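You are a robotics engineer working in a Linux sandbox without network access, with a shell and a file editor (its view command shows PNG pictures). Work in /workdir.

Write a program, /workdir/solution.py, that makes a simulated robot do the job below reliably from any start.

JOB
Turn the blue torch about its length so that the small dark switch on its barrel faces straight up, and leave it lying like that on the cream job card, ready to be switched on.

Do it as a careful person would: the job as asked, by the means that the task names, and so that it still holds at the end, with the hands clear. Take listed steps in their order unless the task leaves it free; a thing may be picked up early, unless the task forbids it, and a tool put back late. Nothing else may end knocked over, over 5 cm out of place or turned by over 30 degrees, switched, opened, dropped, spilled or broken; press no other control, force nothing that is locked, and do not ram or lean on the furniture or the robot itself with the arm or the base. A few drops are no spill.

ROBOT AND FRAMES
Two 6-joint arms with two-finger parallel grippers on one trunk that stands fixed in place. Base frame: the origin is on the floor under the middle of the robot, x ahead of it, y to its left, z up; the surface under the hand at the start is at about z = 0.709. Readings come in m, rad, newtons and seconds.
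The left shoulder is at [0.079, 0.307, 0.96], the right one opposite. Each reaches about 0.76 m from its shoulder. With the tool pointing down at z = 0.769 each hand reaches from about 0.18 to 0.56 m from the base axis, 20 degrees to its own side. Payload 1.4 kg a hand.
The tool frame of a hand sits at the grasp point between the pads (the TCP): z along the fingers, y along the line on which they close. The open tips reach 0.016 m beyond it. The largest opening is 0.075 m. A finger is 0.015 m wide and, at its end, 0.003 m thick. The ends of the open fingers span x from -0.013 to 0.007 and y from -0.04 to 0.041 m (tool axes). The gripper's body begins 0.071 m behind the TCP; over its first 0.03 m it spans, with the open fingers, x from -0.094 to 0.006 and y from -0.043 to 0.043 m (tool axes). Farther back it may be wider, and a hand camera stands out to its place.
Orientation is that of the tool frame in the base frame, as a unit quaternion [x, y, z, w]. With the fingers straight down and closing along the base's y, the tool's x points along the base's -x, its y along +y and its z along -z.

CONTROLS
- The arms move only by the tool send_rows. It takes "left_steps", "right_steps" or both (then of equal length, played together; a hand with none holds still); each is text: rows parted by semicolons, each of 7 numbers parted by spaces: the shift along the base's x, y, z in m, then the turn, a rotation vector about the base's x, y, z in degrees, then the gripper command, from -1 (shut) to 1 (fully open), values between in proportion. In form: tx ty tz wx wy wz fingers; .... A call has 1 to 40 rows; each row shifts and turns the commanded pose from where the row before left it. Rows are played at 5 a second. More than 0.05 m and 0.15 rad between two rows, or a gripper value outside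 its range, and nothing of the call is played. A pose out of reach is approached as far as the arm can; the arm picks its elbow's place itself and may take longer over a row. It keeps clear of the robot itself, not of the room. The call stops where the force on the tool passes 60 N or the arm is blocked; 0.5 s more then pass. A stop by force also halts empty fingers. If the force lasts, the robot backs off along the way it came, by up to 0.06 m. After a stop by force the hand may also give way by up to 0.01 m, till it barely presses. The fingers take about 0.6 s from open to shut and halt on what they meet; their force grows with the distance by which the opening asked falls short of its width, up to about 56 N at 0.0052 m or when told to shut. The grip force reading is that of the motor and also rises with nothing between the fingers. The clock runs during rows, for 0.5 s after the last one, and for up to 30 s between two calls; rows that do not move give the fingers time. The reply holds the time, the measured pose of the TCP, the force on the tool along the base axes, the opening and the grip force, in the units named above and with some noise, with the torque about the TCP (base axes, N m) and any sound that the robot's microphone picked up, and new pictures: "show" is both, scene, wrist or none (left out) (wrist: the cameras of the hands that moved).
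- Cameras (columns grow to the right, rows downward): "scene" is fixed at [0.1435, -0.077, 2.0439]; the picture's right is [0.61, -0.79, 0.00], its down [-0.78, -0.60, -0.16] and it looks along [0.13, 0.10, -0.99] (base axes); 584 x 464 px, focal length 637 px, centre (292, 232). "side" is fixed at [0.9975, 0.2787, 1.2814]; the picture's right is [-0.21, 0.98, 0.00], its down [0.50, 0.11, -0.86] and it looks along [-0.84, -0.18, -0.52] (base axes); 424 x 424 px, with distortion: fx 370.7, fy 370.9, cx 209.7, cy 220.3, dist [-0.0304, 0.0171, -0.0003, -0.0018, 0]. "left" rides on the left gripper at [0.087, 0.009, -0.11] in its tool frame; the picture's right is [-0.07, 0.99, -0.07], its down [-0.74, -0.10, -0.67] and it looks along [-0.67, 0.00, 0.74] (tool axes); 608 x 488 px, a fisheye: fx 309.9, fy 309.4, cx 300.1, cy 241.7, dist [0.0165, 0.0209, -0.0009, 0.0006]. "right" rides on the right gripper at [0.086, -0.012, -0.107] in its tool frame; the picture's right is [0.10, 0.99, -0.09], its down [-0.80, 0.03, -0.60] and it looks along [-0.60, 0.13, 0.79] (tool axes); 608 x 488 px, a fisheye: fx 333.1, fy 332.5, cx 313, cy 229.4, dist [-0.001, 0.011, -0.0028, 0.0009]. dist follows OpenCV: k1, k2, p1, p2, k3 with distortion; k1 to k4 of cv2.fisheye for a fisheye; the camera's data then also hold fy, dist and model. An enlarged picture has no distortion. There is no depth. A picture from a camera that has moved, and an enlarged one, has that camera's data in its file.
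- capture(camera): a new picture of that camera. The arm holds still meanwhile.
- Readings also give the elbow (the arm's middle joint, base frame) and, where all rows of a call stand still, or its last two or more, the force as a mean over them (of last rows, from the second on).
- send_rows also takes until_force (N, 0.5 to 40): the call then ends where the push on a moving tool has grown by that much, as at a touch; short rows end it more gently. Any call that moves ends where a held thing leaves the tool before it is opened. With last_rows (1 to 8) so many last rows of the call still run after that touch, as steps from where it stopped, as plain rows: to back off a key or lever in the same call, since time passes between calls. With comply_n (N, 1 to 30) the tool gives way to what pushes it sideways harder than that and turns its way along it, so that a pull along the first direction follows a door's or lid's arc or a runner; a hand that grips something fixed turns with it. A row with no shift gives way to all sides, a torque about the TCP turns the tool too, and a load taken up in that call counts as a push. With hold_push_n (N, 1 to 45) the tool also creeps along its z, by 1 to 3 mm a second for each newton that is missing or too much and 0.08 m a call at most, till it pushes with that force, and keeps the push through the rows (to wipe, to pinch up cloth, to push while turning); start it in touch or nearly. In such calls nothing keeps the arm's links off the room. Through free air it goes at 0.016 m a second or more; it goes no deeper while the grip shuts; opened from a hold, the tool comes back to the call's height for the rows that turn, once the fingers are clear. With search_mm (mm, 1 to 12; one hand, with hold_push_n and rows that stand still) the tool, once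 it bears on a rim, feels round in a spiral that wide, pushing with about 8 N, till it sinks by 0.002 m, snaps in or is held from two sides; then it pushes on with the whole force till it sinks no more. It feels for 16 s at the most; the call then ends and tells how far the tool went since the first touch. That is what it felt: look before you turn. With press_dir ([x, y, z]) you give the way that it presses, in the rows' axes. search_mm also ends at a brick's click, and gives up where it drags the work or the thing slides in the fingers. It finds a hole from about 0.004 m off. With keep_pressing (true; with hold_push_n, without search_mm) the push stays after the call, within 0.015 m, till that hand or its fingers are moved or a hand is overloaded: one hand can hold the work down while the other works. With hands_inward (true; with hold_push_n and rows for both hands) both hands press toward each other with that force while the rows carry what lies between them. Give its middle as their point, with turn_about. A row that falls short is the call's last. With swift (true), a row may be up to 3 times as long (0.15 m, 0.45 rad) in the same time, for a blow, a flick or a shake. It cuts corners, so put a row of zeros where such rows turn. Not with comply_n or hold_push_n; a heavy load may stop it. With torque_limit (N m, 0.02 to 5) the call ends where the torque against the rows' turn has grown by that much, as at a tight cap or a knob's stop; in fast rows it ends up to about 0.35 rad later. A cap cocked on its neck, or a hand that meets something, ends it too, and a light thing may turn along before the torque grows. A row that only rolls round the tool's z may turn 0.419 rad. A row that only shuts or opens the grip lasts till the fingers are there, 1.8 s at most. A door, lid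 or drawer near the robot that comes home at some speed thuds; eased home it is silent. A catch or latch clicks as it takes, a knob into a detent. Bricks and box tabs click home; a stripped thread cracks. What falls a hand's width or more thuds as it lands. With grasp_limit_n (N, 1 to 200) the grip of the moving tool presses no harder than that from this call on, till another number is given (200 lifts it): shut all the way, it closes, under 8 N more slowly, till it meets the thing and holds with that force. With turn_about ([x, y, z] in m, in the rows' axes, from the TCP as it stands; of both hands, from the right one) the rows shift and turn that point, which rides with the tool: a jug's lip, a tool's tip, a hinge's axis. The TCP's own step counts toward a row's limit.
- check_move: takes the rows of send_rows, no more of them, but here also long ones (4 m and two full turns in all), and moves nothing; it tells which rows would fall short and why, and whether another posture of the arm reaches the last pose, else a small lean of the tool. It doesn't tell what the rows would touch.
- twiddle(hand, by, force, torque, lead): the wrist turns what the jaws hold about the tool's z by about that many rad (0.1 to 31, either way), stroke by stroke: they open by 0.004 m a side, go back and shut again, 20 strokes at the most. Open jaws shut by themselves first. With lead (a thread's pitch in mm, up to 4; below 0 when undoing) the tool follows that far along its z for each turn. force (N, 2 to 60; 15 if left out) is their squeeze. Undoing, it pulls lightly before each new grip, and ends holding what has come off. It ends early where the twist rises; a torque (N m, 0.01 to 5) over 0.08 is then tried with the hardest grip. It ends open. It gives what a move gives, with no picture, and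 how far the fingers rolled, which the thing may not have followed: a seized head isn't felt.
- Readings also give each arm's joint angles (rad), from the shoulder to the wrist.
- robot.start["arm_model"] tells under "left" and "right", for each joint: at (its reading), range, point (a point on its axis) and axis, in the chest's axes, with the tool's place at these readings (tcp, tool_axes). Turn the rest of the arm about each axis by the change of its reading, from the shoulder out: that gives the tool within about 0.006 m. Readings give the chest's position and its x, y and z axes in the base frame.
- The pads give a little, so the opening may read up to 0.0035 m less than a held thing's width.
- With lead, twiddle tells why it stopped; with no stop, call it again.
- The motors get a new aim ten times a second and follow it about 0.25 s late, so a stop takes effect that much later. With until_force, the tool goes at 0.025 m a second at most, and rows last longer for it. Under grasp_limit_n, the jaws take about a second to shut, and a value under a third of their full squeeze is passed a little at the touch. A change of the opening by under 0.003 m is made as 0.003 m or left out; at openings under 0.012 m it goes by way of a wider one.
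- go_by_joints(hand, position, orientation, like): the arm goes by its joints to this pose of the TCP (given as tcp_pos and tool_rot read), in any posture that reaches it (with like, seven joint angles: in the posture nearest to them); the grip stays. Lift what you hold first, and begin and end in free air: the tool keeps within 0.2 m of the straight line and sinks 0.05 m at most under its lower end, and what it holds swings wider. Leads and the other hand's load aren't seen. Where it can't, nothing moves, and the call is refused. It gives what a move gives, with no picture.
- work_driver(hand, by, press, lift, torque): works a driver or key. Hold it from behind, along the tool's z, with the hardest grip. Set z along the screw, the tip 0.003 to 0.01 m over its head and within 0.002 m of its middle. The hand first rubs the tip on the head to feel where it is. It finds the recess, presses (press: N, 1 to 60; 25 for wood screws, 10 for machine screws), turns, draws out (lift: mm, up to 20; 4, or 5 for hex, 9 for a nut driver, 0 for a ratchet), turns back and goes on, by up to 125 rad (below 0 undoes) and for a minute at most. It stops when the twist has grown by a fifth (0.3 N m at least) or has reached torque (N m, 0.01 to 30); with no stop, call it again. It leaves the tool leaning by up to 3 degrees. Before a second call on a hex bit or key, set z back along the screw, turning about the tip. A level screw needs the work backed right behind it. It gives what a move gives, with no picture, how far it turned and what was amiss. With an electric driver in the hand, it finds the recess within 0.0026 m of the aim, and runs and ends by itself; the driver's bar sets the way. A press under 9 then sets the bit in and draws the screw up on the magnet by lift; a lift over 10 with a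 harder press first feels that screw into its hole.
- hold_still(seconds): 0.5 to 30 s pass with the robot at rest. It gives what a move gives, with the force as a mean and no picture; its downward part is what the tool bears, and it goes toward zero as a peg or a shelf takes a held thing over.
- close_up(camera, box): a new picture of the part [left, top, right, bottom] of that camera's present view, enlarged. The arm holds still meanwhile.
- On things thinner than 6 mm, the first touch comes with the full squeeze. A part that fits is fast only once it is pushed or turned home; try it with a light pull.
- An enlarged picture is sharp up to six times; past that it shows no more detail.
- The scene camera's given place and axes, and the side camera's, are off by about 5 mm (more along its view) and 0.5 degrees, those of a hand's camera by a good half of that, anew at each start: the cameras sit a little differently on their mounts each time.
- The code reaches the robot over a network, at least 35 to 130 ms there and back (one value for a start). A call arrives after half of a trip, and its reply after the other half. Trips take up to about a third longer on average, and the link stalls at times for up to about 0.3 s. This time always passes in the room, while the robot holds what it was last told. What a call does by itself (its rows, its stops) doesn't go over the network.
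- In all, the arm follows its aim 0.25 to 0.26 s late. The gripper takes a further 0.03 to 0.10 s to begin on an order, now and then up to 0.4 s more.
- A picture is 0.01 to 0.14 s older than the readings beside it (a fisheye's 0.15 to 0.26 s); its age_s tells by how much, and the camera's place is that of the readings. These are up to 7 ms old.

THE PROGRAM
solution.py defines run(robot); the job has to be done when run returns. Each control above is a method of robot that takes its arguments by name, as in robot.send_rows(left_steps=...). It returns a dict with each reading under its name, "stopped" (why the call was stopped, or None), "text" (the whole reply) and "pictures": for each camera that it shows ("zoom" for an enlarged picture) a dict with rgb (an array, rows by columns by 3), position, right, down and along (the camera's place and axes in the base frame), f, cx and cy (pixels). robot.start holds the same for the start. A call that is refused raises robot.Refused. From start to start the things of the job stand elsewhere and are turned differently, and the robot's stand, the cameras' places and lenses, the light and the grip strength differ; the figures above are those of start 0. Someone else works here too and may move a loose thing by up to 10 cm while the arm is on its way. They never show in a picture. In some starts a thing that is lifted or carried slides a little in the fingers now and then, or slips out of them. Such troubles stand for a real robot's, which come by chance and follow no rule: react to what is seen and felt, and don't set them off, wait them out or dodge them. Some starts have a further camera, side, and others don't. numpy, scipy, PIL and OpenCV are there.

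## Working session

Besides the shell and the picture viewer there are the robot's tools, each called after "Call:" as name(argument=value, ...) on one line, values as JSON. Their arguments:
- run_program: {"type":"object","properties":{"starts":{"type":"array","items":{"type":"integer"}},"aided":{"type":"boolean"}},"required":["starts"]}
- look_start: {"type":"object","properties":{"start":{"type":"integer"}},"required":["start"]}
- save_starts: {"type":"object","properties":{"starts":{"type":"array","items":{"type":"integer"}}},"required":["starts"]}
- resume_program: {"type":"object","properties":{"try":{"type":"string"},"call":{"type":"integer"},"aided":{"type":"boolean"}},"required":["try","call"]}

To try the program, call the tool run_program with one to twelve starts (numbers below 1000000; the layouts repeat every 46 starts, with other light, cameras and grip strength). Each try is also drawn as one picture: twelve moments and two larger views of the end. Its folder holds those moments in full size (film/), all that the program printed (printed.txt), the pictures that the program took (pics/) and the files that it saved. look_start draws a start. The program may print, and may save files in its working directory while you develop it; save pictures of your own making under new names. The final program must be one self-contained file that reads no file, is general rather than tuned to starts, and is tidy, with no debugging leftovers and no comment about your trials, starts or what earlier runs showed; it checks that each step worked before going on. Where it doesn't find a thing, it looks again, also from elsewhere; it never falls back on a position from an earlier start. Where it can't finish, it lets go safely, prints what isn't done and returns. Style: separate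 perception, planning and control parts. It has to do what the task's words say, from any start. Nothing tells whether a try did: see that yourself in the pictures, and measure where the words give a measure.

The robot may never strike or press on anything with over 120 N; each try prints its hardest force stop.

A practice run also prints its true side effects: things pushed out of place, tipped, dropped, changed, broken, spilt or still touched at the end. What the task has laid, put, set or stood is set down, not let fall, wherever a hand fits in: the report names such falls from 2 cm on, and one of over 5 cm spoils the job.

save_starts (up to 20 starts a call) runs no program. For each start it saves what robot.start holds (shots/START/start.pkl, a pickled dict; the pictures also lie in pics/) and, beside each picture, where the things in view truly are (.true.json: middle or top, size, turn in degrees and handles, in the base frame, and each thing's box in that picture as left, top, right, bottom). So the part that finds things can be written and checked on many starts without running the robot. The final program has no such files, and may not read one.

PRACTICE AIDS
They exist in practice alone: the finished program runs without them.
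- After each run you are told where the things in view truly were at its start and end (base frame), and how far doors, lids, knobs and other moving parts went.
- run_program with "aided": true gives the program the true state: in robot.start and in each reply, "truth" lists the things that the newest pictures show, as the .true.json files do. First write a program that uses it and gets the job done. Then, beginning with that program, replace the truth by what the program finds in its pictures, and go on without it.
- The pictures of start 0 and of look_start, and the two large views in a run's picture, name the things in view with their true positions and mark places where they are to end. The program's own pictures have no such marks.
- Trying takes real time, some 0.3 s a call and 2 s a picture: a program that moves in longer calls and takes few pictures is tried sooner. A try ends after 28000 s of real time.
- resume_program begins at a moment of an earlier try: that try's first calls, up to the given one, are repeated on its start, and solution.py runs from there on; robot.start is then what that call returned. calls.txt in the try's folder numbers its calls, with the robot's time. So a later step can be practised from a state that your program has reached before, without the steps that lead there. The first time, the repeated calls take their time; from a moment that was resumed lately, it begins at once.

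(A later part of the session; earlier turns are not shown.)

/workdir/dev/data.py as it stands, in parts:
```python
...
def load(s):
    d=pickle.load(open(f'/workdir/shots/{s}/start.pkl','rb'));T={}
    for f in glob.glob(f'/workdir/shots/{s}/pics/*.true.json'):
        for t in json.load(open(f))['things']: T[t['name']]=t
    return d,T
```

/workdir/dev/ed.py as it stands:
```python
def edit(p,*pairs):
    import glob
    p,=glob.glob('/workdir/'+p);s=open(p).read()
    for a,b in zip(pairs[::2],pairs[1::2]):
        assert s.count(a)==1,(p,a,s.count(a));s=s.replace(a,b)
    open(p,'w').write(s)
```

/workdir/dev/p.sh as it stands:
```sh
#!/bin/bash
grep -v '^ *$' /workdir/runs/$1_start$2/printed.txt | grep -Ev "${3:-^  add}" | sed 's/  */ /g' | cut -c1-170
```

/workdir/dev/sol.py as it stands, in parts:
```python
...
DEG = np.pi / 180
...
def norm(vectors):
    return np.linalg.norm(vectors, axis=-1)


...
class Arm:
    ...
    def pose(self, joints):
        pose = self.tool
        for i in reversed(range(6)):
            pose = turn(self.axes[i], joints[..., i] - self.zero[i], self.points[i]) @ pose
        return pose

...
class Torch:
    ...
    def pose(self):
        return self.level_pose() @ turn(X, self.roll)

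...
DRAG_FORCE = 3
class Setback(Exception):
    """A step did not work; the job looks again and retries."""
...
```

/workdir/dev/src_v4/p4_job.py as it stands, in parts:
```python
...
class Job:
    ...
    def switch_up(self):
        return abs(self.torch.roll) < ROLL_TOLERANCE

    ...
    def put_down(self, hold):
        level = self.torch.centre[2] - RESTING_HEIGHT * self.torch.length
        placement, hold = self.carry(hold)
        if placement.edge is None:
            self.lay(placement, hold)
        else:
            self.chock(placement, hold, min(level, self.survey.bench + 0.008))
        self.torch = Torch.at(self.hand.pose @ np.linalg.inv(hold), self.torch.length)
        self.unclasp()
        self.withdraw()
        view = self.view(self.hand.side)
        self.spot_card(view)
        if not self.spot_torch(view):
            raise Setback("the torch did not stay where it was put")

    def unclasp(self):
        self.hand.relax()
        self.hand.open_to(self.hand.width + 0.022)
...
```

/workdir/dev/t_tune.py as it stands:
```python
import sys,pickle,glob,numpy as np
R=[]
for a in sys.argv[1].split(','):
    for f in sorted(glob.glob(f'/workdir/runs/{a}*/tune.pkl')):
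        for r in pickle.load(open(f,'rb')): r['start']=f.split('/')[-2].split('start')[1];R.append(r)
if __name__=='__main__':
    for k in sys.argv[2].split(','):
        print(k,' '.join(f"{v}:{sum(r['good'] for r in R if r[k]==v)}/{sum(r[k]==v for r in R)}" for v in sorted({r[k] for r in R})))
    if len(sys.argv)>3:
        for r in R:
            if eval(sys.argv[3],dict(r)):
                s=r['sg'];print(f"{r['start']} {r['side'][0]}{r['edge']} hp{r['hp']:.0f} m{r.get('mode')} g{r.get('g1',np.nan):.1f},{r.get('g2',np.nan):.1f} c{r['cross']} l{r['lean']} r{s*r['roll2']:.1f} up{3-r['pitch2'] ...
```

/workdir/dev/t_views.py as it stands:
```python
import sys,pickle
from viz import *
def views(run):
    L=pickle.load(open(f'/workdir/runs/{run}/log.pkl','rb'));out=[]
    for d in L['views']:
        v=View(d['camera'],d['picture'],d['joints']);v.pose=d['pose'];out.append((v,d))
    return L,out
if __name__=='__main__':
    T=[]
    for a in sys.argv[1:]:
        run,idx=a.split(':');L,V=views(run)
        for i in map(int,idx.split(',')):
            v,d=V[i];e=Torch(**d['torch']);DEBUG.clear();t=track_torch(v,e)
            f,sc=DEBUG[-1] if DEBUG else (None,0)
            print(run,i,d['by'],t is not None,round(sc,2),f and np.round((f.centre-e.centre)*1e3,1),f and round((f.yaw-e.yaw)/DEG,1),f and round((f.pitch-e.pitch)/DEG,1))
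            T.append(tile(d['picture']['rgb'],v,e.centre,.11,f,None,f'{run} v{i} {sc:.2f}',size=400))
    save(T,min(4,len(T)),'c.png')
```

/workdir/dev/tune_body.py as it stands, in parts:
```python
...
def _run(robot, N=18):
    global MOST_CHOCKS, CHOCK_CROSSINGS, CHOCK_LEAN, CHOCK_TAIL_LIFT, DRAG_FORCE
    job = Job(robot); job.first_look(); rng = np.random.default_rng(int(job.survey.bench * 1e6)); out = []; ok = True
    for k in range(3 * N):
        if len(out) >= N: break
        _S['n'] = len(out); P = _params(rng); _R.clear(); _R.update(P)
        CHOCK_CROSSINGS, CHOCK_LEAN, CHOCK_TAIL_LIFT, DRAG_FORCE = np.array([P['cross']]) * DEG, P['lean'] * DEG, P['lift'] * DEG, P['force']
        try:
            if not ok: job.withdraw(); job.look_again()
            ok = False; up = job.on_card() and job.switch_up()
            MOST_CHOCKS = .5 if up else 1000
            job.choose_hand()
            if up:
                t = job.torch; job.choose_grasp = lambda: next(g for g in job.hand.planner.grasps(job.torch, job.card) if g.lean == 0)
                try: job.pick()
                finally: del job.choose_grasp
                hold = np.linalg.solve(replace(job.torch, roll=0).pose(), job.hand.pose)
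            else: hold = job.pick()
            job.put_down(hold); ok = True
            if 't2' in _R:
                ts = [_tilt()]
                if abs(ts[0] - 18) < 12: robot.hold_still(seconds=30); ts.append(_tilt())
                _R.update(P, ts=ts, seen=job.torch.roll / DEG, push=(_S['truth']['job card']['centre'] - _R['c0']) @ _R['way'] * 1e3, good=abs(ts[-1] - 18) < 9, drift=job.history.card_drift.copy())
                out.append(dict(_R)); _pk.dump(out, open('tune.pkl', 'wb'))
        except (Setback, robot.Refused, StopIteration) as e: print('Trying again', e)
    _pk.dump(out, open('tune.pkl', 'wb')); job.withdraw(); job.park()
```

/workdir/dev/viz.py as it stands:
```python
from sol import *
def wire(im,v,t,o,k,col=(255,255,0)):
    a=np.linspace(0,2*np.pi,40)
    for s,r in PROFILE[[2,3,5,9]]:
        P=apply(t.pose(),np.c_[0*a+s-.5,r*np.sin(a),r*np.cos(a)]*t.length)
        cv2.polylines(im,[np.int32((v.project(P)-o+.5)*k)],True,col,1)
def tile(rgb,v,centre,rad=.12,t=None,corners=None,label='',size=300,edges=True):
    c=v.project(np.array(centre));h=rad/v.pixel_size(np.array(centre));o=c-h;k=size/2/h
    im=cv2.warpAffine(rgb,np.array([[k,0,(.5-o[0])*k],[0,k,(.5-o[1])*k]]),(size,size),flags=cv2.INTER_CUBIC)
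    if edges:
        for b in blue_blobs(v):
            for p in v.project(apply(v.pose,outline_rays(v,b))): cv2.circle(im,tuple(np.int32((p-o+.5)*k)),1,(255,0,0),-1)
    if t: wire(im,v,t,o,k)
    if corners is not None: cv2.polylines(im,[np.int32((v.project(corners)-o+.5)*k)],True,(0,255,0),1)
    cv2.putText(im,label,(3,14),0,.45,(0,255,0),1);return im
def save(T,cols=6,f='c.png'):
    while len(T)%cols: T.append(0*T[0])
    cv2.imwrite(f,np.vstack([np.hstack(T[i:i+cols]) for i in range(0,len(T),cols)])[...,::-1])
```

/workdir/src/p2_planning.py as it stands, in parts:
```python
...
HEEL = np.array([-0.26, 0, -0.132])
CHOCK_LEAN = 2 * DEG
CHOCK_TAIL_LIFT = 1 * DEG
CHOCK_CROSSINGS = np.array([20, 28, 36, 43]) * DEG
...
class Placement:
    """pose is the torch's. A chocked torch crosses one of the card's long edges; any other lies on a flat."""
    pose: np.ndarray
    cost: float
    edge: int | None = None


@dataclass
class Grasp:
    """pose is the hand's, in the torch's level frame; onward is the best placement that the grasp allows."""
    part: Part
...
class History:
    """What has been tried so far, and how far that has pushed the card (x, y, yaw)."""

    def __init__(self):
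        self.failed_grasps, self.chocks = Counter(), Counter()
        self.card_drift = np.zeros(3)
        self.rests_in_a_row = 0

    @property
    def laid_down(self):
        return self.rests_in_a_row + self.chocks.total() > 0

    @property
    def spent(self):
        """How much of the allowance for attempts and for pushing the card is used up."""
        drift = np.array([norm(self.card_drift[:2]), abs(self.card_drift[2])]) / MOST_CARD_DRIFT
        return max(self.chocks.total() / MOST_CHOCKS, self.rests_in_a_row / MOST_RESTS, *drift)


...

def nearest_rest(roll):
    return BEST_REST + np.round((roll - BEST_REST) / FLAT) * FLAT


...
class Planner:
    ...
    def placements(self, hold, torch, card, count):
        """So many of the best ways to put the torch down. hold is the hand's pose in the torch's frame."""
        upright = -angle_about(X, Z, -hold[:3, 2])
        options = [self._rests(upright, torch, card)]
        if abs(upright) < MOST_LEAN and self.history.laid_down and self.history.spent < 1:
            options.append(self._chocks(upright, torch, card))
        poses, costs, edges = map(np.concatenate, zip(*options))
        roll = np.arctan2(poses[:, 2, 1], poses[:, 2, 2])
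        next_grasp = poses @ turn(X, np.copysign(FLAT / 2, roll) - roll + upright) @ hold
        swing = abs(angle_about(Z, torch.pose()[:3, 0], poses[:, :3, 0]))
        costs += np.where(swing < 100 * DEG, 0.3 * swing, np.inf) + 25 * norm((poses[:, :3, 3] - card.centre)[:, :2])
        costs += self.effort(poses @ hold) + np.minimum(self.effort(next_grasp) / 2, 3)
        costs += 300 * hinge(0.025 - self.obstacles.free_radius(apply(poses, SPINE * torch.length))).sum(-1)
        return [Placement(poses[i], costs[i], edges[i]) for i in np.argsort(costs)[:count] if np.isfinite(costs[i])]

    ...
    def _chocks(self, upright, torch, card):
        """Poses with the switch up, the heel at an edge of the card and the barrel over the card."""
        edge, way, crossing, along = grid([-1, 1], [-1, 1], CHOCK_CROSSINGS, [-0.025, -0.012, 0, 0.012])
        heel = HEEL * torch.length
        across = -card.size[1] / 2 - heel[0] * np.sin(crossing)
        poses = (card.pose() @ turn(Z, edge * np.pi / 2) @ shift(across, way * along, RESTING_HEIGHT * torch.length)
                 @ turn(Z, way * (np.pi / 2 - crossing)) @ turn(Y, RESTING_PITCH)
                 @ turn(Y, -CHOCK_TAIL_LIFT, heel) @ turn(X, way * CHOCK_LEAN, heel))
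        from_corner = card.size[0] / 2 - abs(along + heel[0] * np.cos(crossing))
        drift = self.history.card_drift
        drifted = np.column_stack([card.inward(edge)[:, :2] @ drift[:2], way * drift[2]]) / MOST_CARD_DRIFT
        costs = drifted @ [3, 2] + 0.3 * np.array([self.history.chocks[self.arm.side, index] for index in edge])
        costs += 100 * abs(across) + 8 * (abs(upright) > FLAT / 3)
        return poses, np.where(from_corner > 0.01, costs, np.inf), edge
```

Call:
run_program(starts=[0,26], aided=true)

```text
start 0: the program ran to its end; ended at 1611 s after 1227 calls; force stops 0; side effects: none; picture: runs/024_start0/film.png
truly, at the start (base frame, m): torch middle [0.427, -0.002, 0.733], turned 173.0 degrees; job card middle [0.282, -0.188, 0.709], turned -5.0 degrees; steel shaft stand middle [0.513, 0.395, 0.728], turned 152.0 degrees; shaft blank middle [0.59, -0.33, 0.881], turned 171.0 degrees; felt wiping pad middle [0.543, 0.643, 0.72]; shaft blank middle [0.591, -0.364, 0.875], turned -16.0 degrees; shaft blank middle [0.598, -0.373, 0.881], turned -13.0 degrees; shaft blank middle [0.602, -0.371, 0.889], turned -8.0 degrees; shaft blank middle [0.591, -0.395, 0.875], turned -16.0 degrees; shaft blank middle [0.61, -0.361, 0.885], turned -6.0 degrees; red parts bin middle [0.6, 0.267, 0.735], turned 164.0 degrees; comparator plunger middle [0.694, 0.469, 0.781], slid to -0.0 (shut 0.0, open 0.012); shaft blank middle [0.632, -0.331, 0.887], turned 177.0 degrees; shaft blank middle [0.605, -0.4, 0.882], turned -14.0 degrees; shaft blank middle [0.621, -0.373, 0.881], turned -10.0 degrees; driving dog middle [0.388, -0.472, 0.715], turned -170.0 degrees
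truly, at the end (base frame, m): torch middle [0.274, -0.225, 0.73], turned -148.0 degrees; job card middle [0.267, -0.198, 0.709], turned -2.0 degrees; driving dog middle [0.388, -0.472, 0.715], turned -170.0 degrees; shaft blank middle [0.59, -0.33, 0.881], turned 171.0 degrees; shaft blank middle [0.591, -0.364, 0.875], turned -16.0 degrees; shaft blank middle [0.591, -0.395, 0.875], turned -16.0 degrees; shaft blank middle [0.598, -0.373, 0.881], turned -13.0 degrees; shaft blank middle [0.602, -0.371, 0.889], turned -8.0 degrees; steel shaft stand middle [0.513, 0.395, 0.728], turned 152.0 degrees; shaft blank middle [0.605, -0.4, 0.882], turned -14.0 degrees; shaft blank middle [0.61, -0.361, 0.885], turned -6.0 degrees; shaft blank middle [0.621, -0.373, 0.881], turned -10.0 degrees; shaft blank middle [0.419, -0.6, 0.713], turned -180.0 degrees; shaft blank middle [0.632, -0.331, 0.887], turned 177.0 degrees; shaft blank middle [0.635, -0.365, 0.878], turned -16.0 degrees; shaft blank middle [0.637, -0.386, 0.881], turned -11.0 degrees
truly, parts that move: comparator plunger slides from 0 (shut) to 12 (open) mm: -0 at the start, -0 to -0 on the way, -0 at the end; dog thumb screw turns from 0 (shut) to 810 (open) degrees: 0 at the start, 0 to 0 on the way, 0 at the end; yellow gauge case lid turns from 0 (shut) to 110 (open) degrees: -0 at the start, -0 to -0 on the way, -0 at the end; dog screw stem slides from 0 (shut) to 3 (open) mm: 0 at the start, 0 to 0 on the way, 0 at the end

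start 26: the program ran to its end; ended at 1996 s after 1412 calls; force stops 0; side effects: none; picture: runs/024_start26/film.png
truly, at the start (base frame, m): torch middle [0.412, 0.086, 0.789], turned 179.0 degrees; job card middle [0.492, -0.067, 0.767], turned 122.0 degrees; steel shaft stand middle [0.517, 0.507, 0.787], turned 169.0 degrees; red parts bin middle [0.587, 0.384, 0.796], turned -146.0 degrees; shaft blank middle [0.413, 0.113, 0.776], turned 84.0 degrees; felt wiping pad middle [0.562, 0.767, 0.778]; driving dog middle [0.464, -0.391, 0.773], turned -153.0 degrees; dog thumb screw middle [0.499, -0.373, 0.773], turned to 0.0 degrees (shut 0.0, open 810.0); dark green tray middle [0.434, 0.156, 0.783], turned 179.0 degrees; comparator plunger middle [0.73, 0.588, 0.844], slid to -0.0 (shut 0.0, open 0.012)
truly, at the end (base frame, m): torch middle [0.48, -0.066, 0.789], turned 162.0 degrees; job card middle [0.504, -0.051, 0.767], turned 119.0 degrees; driving dog middle [0.464, -0.391, 0.773], turned -153.0 degrees; dog thumb screw middle [0.499, -0.373, 0.773], turned to 0.0 degrees (shut 0.0, open 810.0); steel shaft stand middle [0.517, 0.507, 0.787], turned 169.0 degrees; shaft blank middle [0.48, -0.56, 0.771], turned -177.0 degrees; dark green tray middle [0.434, 0.156, 0.783], turned 179.0 degrees; shaft blank middle [0.413, 0.113, 0.776], turned 84.0 degrees; red parts bin middle [0.587, 0.384, 0.796], turned -146.0 degrees; feed handwheel middle [0.176, -0.798, 0.868], turned to 0.0 degrees (shut -720.0, open 720.0)
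truly, parts that move: dog thumb screw turns from 0 (shut) to 810 (open) degrees: 0 at the start, 0 to 0 on the way, 0 at the end; comparator plunger slides from 0 (shut) to 12 (open) mm: -0 at the start, -0 to -0 on the way, -0 at the end; yellow gauge case lid turns from 0 (shut) to 110 (open) degrees: -0 at the start, -0 to -0 on the way, -0 at the end; feed handwheel turns from -720 (shut) to 720 (open) degrees: 0 at the start, 0 to 0 on the way, 0 at the end; dog screw stem slides from -1 (shut) to 3 (open) mm: -0 at the start, -0 to -0 on the way, -0 at the end
```

```bash
cd /workdir/dev; for s in 0 26; do ./p.sh 024 $s | grep -E 'Trying|Error|!' | uniq -c | head -4; done; python t_tune.py 024 start,cross,mode True | sort -s -k1,1 -k4,4
```

```text
      1  ! send_rows stopped in row 3 (right hand): the held thing left the tool; the commanded pose is now the measured one ['stopped in row 3 (right hand): the held thing left 
      1 Trying again the right arm stopped: stopped in row 3 (right hand): the held thing left the tool; the commanded pose is now the measured one
      1  ! send_rows stopped in row 4 (right hand): the held thing left the tool; the commanded pose is now the measured one ['stopped in row 4 (right hand): the held thing left 
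      1 Trying again the right arm stopped: stopped in row 4 (right hand): the held thing left the tool; the commanded pose is now the measured one
0 r1 hp-6 m0 g-4.1,-4.4 c34 l2.0 r2.2 up0.9 F-2,-2 d-0.2,-0.6 z-1.2,-0.5 push6 t1> 18 
0 r-1 hp-10 m0 g-2.8,-3.2 c42 l2.0 r2.1 up0.7 F1,0 d0.1,-1.8 z1.1,1.6 push1 t2> 18 
0 r-1 hp-10 m0 g-3.0,-2.5 c34 l2.0 r1.9 up1.7 F2,-5 d1.1,0.5 z3.3,4.8 push2 t2> 14 
0 r-1 hp-11 m0 g-5.0,-4.4 c42 l2.0 r2.2 up0.6 F3,1 d-0.6,-0.3 z1.1,2.1 push3 t2> 18 
0 r1 hp-7 m0 g-4.8,-5.1 c34 l2.0 r2.0 up0.8 F-2,-4 d0.0,-1.0 z-0.9,0.4 push4 t0> 4 4 OK
0 r1 hp-8 m0 g3.7,3.6 c34 l2.0 r2.1 up0.4 F2,0 d0.7,-0.9 z-1.0,-0.3 push14 t0> -18 
0 r1 hp-8 m1 g-6.5,-6.6 c42 l2.0 r1.8 up0.9 F-1,-1 d1.3,1.3 z-2.2,-2.2 push5 t-1> -18 
0 r-1 hp-10 m1 g-3.7,-3.7 c34 l2.0 r1.8 up1.3 F1,1 d0.4,0.4 z0.3,0.3 push3 t2> 18 
0 r-1 hp-11 m1 g-2.8,-2.7 c42 l2.0 r2.1 up1.0 F2,2 d0.8,0.8 z1.1,1.1 push1 t1> 18 
0 l-1 hp-43 m1 g-6.1,-6.1 c42 l2.0 r1.9 up0.7 F2,2 d1.0,1.0 z1.2,1.2 push5 t2> 18 
0 r1 hp-6 m1 g-3.9,-3.9 c34 l2.0 r2.2 up0.9 F-1,-1 d-0.8,-0.8 z-0.4,-0.4 push6 t2> 18 
0 r-1 hp-11 m1 g-3.8,-3.8 c34 l2.0 r2.1 up1.6 F-0,-0 d-0.2,-0.2 z5.1,5.1 push1 t2> 18 
0 r-1 hp-15 m2 g-4.9,-5.1 c34 l2.0 r1.8 up1.3 F2,1 d2.6,3.1 z1.0,1.4 push8 t2> 18 
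0 r-1 hp-10 m2 g-3.3,-2.9 c34 l2.0 r2.0 up0.8 F2,0 d0.3,0.2 z0.9,1.0 push2 t2> 18 
0 r-1 hp-10 m2 g-4.1,-2.1 c42 l2.0 r1.9 up1.0 F1,-1 d-0.4,0.9 z1.1,1.5 push1 t2> 18 
0 r-1 hp-7 m2 g-3.5,-3.6 c34 l2.0 r2.0 up1.0 F3,1 d-0.2,1.6 z-0.8,-0.3 push0 t2> 18 
0 r1 hp-9 m2 g-3.0,-2.2 c34 l2.0 r1.4 up0.9 F-2,-3 d0.9,1.6 z2.6,2.9 push3 t2> 18 
0 r-1 hp-11 m2 g-5.0,-4.2 c34 l2.0 r2.2 up0.7 F1,-1 d-1.8,-1.0 z1.1,1.5 push2 t2> 18 
26 l1 hp29 m0 g-4.3,-4.6 c42 l2.0 r2.3 up1.2 F2,-1 d-0.4,-1.0 z-0.1,0.4 push1 t2> 2 2 OK
26 l1 hp38 m0 g-5.1,-5.4 c34 l2.0 r2.0 up0.9 F1,-2 d-1.2,-1.9 z-0.3,0.2 push1 t2> 3 3 OK
26 l1 hp25 m0 g-4.7,-4.4 c42 l2.0 r2.4 up1.2 F2,0 d-0.3,-0.9 z-0.4,0.2 push0 t3> 3 3 OK
26 l1 hp25 m0 g-4.5,-4.0 c42 l2.0 r2.0 up1.0 F1,-2 d-0.6,-0.6 z0.5,0.9 push0 t2> 2 2 OK
26 l1 hp25 m0 g-4.4,-3.8 c34 l2.0 r2.3 up1.4 F3,0 d-0.5,-1.9 z-0.1,0.3 push0 t2> -18 
26 l1 hp25 m0 g-5.1,-4.4 c42 l2.0 r2.4 up0.7 F1,-1 d-0.2,-1.9 z-0.1,0.4 push0 t2> 2 2 OK
26 l1 hp26 m1 g-6.1,-6.0 c42 l2.0 r2.6 up1.0 F4,4 d-1.1,-1.1 z0.3,0.3 push1 t3> 18 
26 l1 hp22 m1 g-4.9,-4.9 c34 l2.0 r2.0 up0.9 F3,3 d-0.2,-0.2 z-0.5,-0.5 push1 t2> -18 
26 l1 hp26 m1 g-3.3,-3.3 c34 l2.0 r2.2 up0.7 F2,2 d0.6,0.6 z1.3,1.3 push0 t2> 18 
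26 l1 hp26 m1 g-5.1,-5.0 c42 l2.0 r2.5 up0.8 F1,1 d-1.3,-1.3 z0.3,0.3 push0 t3> 3 3 OK
26 l1 hp34 m1 g-3.6,-3.4 c42 l2.0 r2.2 up1.0 F1,1 d-1.0,-1.0 z-0.6,-0.6 push2 t2> 1 1 OK
26 l1 hp25 m1 g-4.7,-4.6 c42 l2.0 r2.1 up1.2 F1,1 d-0.3,-0.3 z0.6,0.6 push0 t2> 3 3 OK
26 l1 hp25 m2 g-4.5,-4.5 c34 l2.0 r1.9 up0.9 F2,2 d-0.8,0.2 z0.2,0.3 push1 t2> -18 
26 l1 hp34 m2 g-3.3,-3.0 c34 l2.0 r1.9 up1.0 F2,1 d-0.8,1.2 z-0.6,-0.1 push3 t2> 18 
26 l1 hp25 m2 g-5.1,-3.7 c42 l2.0 r2.0 up0.9 F1,-1 d-0.2,1.2 z-0.5,0.3 push1 t2> 18 
26 l1 hp25 m2 g-5.2,-4.8 c42 l2.0 r2.3 up1.0 F3,1 d-0.2,1.6 z0.5,0.8 push2 t3> 5 5 OK
26 l1 hp26 m2 g-5.2,-5.0 c42 l2.0 r1.8 up0.6 F2,3 d-1.0,-0.5 z0.2,0.5 push0 t2> 2 2 OK
26 l1 hp25 m2 g-5.0,-5.1 c42 l2.0 r2.2 up1.0 F2,1 d-0.9,1.7 z0.0,0.3 push3 t3> 3 3 OK
cross 34:2/18 42:10/18
mode 0:6/12 1:3/12 2:3/12
start 0:1/18 26:11/18
```

```bash
cd /workdir/dev; python - <<'EOF'
import pickle,numpy as np
for run in('024_start0','024_start26'):
    L=pickle.load(open(f'/workdir/runs/{run}/log.pkl','rb'));V=L['views'];o=[]
    C=lambda d:np.array([*d['truth']['job card']['centre'][:2]])*1e3
    for i,d in enumerate(V):
        if d['by']=='put_down' and V[i-1]['by']=='_shot':
            o.append(f"{np.linalg.norm(C(V[i-2])-C(V[i-3])):.0f},{np.linalg.norm(C(V[i-1])-C(V[i-2])):.0f},{np.linalg.norm(C(d)-C(V[i-1])):.0f}z{(d['truth']['torch']['centre'][2]-V[i-1]['truth']['torch']['centre'][2])*1e3:.0f}")
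    print(run,*o);print(V[-1]['truth']['job card'])
    print([i for i,d in enumerate(V[:60]) if d['by']=='_shot'])
EOF
ls ../runs/024_start0/pics | sed -n '40,46p'
```

```text
024_start0 2,1,3z-3 5,0,1z-2 5,1,2z-3 0,0,1z-1 2,0,1z-2 0,0,2z-1 0,1,1z-3 0,0,1z-1 0,0,1z-1 0,2,1z-1 3,0,2z-1 1,2,3z-2 3,0,1z-1 2,0,4z-3 2,0,1z-1 11,1,3z-2 0,0,1z-3 0,0,2z-1
{'name': 'job card', 'centre': [0.267, -0.198, 0.709], 'size': [0.143, 0.101, 0.0], 'yaw': -2.0, 'tilt': 0, 'foot_top_z': [0.709, 0.709]}
[19, 20, 26, 27, 34, 35, 41, 42, 51, 52, 58, 59]
024_start26 1,1,0z0 1,0,0z-1 1,1,0z-1 1,0,0z-1 0,0,1z-1 1,2,0z-2 0,0,0z0 0,0,0z-1 1,0,0z-2 0,0,0z0 0,0,0z0 1,1,0z-1 0,0,0z-1 2,0,0z0 0,1,0z0 0,0,0z0 0,0,1z-1 0,3,0z-1
{'name': 'job card', 'centre': [0.504, -0.051, 0.767], 'size': [0.152, 0.108, 0.001], 'yaw': 119.0, 'tilt': 0, 'foot_top_z': [0.767, 0.767]}
[32, 33, 44, 45, 51, 52, 58, 59]
1000_right.png
1003_right.json
1003_right.png
1006_right.json
1006_right.png
1027_right.json
1027_right.png
```

```bash
cd /workdir/dev; cat > t_rel.py <<'EOF'
import pickle,sys,numpy as np
np.set_printoptions(precision=0,suppress=True,linewidth=200)
for run in sys.argv[1:]:
    L=pickle.load(open(f'/workdir/runs/{run}/log.pkl','rb'));V=L['views'];R=pickle.load(open(f'/workdir/runs/{run}/tune.pkl','rb'));k=0
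    for i,d in enumerate(V):
        if d['by']=='put_down' and V[i-1]['by']=='_shot' and k<len(R):
            r=R[k];k+=1;w=r['way'][:2];y=np.radians(d['truth']['torch']['yaw']+180);e=np.array([-w[1],w[0]]);e*=np.sign(e@[np.cos(y),np.sin(y)]);B=np.array([w,e])
            D=lambda n:B@(np.subtract(d['truth'][n]['centre'],V[i-1]['truth'][n]['centre'])[:2])*1e3
            print('c',D('job card'),'t',D('torch'),'+' if r['good'] else '',end='; ')
    print()
EOF
python t_rel.py 024_start0 024_start26; python - <<'EOF'
from t_views import *
L=pickle.load(open('/workdir/runs/024_start0/log.pkl','rb'));V=L['views']
cv2.imwrite('c.png',np.hstack([V[i]['picture']['rgb'][...,::-1] for i in (20,27)]))
EOF
```

```text
c [ 3. -1.] t [ 7. -4.] ; c [-0.  1.] t [-5.  6.] ; c [ 2. -0.] t [ 7. -2.] ; c [ 1. -0.] t [ 5. -4.] ; c [ 1. -0.] t [ 5. -3.] ; c [ 2. -0.] t [ 5. -3.] ; c [ 1. -1.] t [-0. -1.] ; c [ 1. -0.] t [ 5. -4.] ; c [ 1. -1.] t [ 5. -4.] ; c [ 1. -1.] t [ 5. -4.] ; c [ 2. -0.] t [ 5. -5.] ; c [-3.  1.] t [ 3. -1.] ; c [1. 0.] t [2. 1.] +; c [ 4. -0.] t [ 7. -3.] ; c [ 1. -1.] t [ 8. -4.] ; c [ 3. -1.] t [-2.  3.] ; c [ 1. -0.] t [ 7. -3.] ; c [ 2. -1.] t [ 6. -3.] ; 
c [0. 0.] t [0. 0.] +; c [0. 0.] t [ 4. -3.] ; c [0. 0.] t [-6.  4.] ; c [0. 0.] t [1. 1.] +; c [ 1. -1.] t [-4. -0.] ; c [0. 0.] t [ 5. -3.] ; c [0. 0.] t [0. 0.] +; c [0. 0.] t [ 5. -3.] ; c [0. 0.] t [ 5. -4.] ; c [0. 0.] t [0. 0.] +; c [0. 0.] t [1. 0.] +; c [0. 0.] t [ 0. -1.] +; c [0. 0.] t [-6.  5.] ; c [0. 0.] t [0. 0.] +; c [0. 0.] t [0. 0.] +; c [0. 0.] t [0. 0.] +; c [ 0. -1.] t [0. 0.] +; c [0. 0.] t [1. 0.] +; 
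```

View /workdir/dev/c.png

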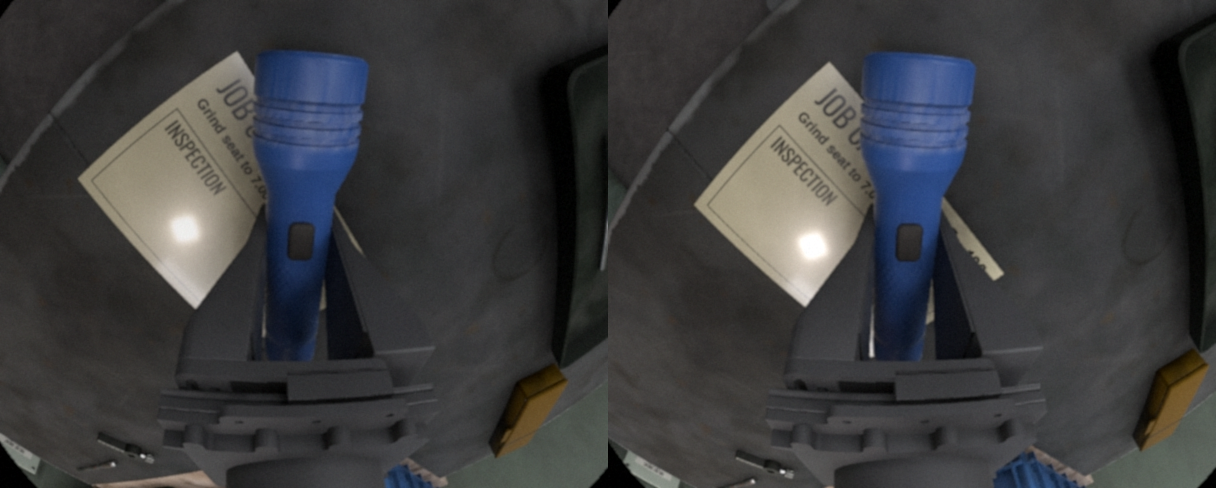

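```bash
cd /workdir/dev && python - <<'EOF'
from ed import edit
edit('src/p2_planning.py','''CHOCK_LEAN = 2 * DEG
''','''CHOCK_LEANS = np.array([0.4, 3]) * DEG
''','''        self.rests_in_a_row = 0

''','''        self.rests_in_a_row = 0
        self.chock_lean = CHOCK_LEANS.mean()

    def note_topple(self, onto_card):
        """Lean less after a chocked torch has toppled onto the card, and more after it has toppled away."""
        self.chock_lean = np.clip(self.chock_lean + (-0.35 if onto_card else 0.5) * DEG, *CHOCK_LEANS)

''',"way * CHOCK_LEAN","way * self.history.chock_lean",
'''    edge: int | None = None
''','''    edge: int | None = None

    @property
    def roll(self):
        return roll_of(self.pose)
''',"roll = np.arctan2(poses[:, 2, 1], poses[:, 2, 2])","roll = roll_of(poses)",
'''def nearest_rest(roll):''','''def roll_of(pose):
    return np.arctan2(pose[..., 2, 1], pose[..., 2, 2])


def nearest_rest(roll):''')
edit('src/p2_planning.py','''
    @property
    def roll(self):
        return roll_of(self.pose)
''','')
edit('src/p4_job.py','''            raise Setback("the torch did not stay where it was put")
''','''            raise Setback("the torch did not stay where it was put")
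        if placement.edge is not None and not self.switch_up():
            self.history.note_topple(self.torch.roll * roll_of(placement.pose) > 0)
''')
edit('dev/tune_body.py',"CHOCK_CROSSINGS, CHOCK_LEAN, CHOCK_TAIL_LIFT, DRAG_FORCE = ","CHOCK_CROSSINGS, job.history.chock_lean, CHOCK_TAIL_LIFT, DRAG_FORCE = ")
EOF
cat > summ.py <<'EOF'
import sys,re,glob
for run in sys.argv[1:]:
  for f in sorted(glob.glob(f'/workdir/runs/{run}_start*/printed.txt'),key=lambda f:int(re.search(r'start(\d+)',f)[1])):
    t=open(f).read();o=[];sg=0
    for l in t.split('\n'):
        if l.startswith('grasp'): g=l.split();last=f"{g[1][0]}{g[3]}{'' if g[5]=='0' else '/'+g[5]}{'H' if g[9]=='0.17' else ''}"
        elif 'place edge' in l: kind=l.split()[2];roll=float(l.split()[-1])
        elif 'relax' in l and 'kind' in dir(): m=re.search(r'tilt (\d+)',l);t0=m and int(m[1]);sg=1
        elif l.startswith('[') and sg:
            sg=0;m=re.search(r'tilt (\d+)',l);seen=float(re.search(r'roll (\S+)',l)[1]);s=1 if roll>0 else -1
            o.append(f"{last}:rest{seen:.0f}" if kind=='None' else f"{last}:({s*(18-t0) if m else ''}>{s*(18-int(m[1])) if m else round(s*seen)})")
        elif l.startswith('Trying'): o.append('<'+(l[14:60] if 'left the tool' not in l else 'slip')+'>');sg=0
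        elif l.startswith('      hold') and not l.startswith('      hold [0. 0. 0.]'): o.append('~')
    fin=[l for l in t.split('\n') if l.startswith('[')][-1:];m=fin and re.search(r' (\w+) torch.*roll (\S+)(?:.*tilt (\d+))?',fin[0])
    print(re.search(r'start(\d+)',f)[1],*o,'=>',m and m.groups(),'DONE' if 'switch straight up.' in t else [l for l in t.split('\n') if 'Not done' in l or 'Error' in l])
EOF
./build.sh hooks; python summ.py 021
```

```text
2 r10:rest21 r18/18:(2>3) => ('scene', '-2.7', '21') DONE
7 r18:rest21 r10/18:(2>4) => ('scene', '5.1', '14') DONE
```

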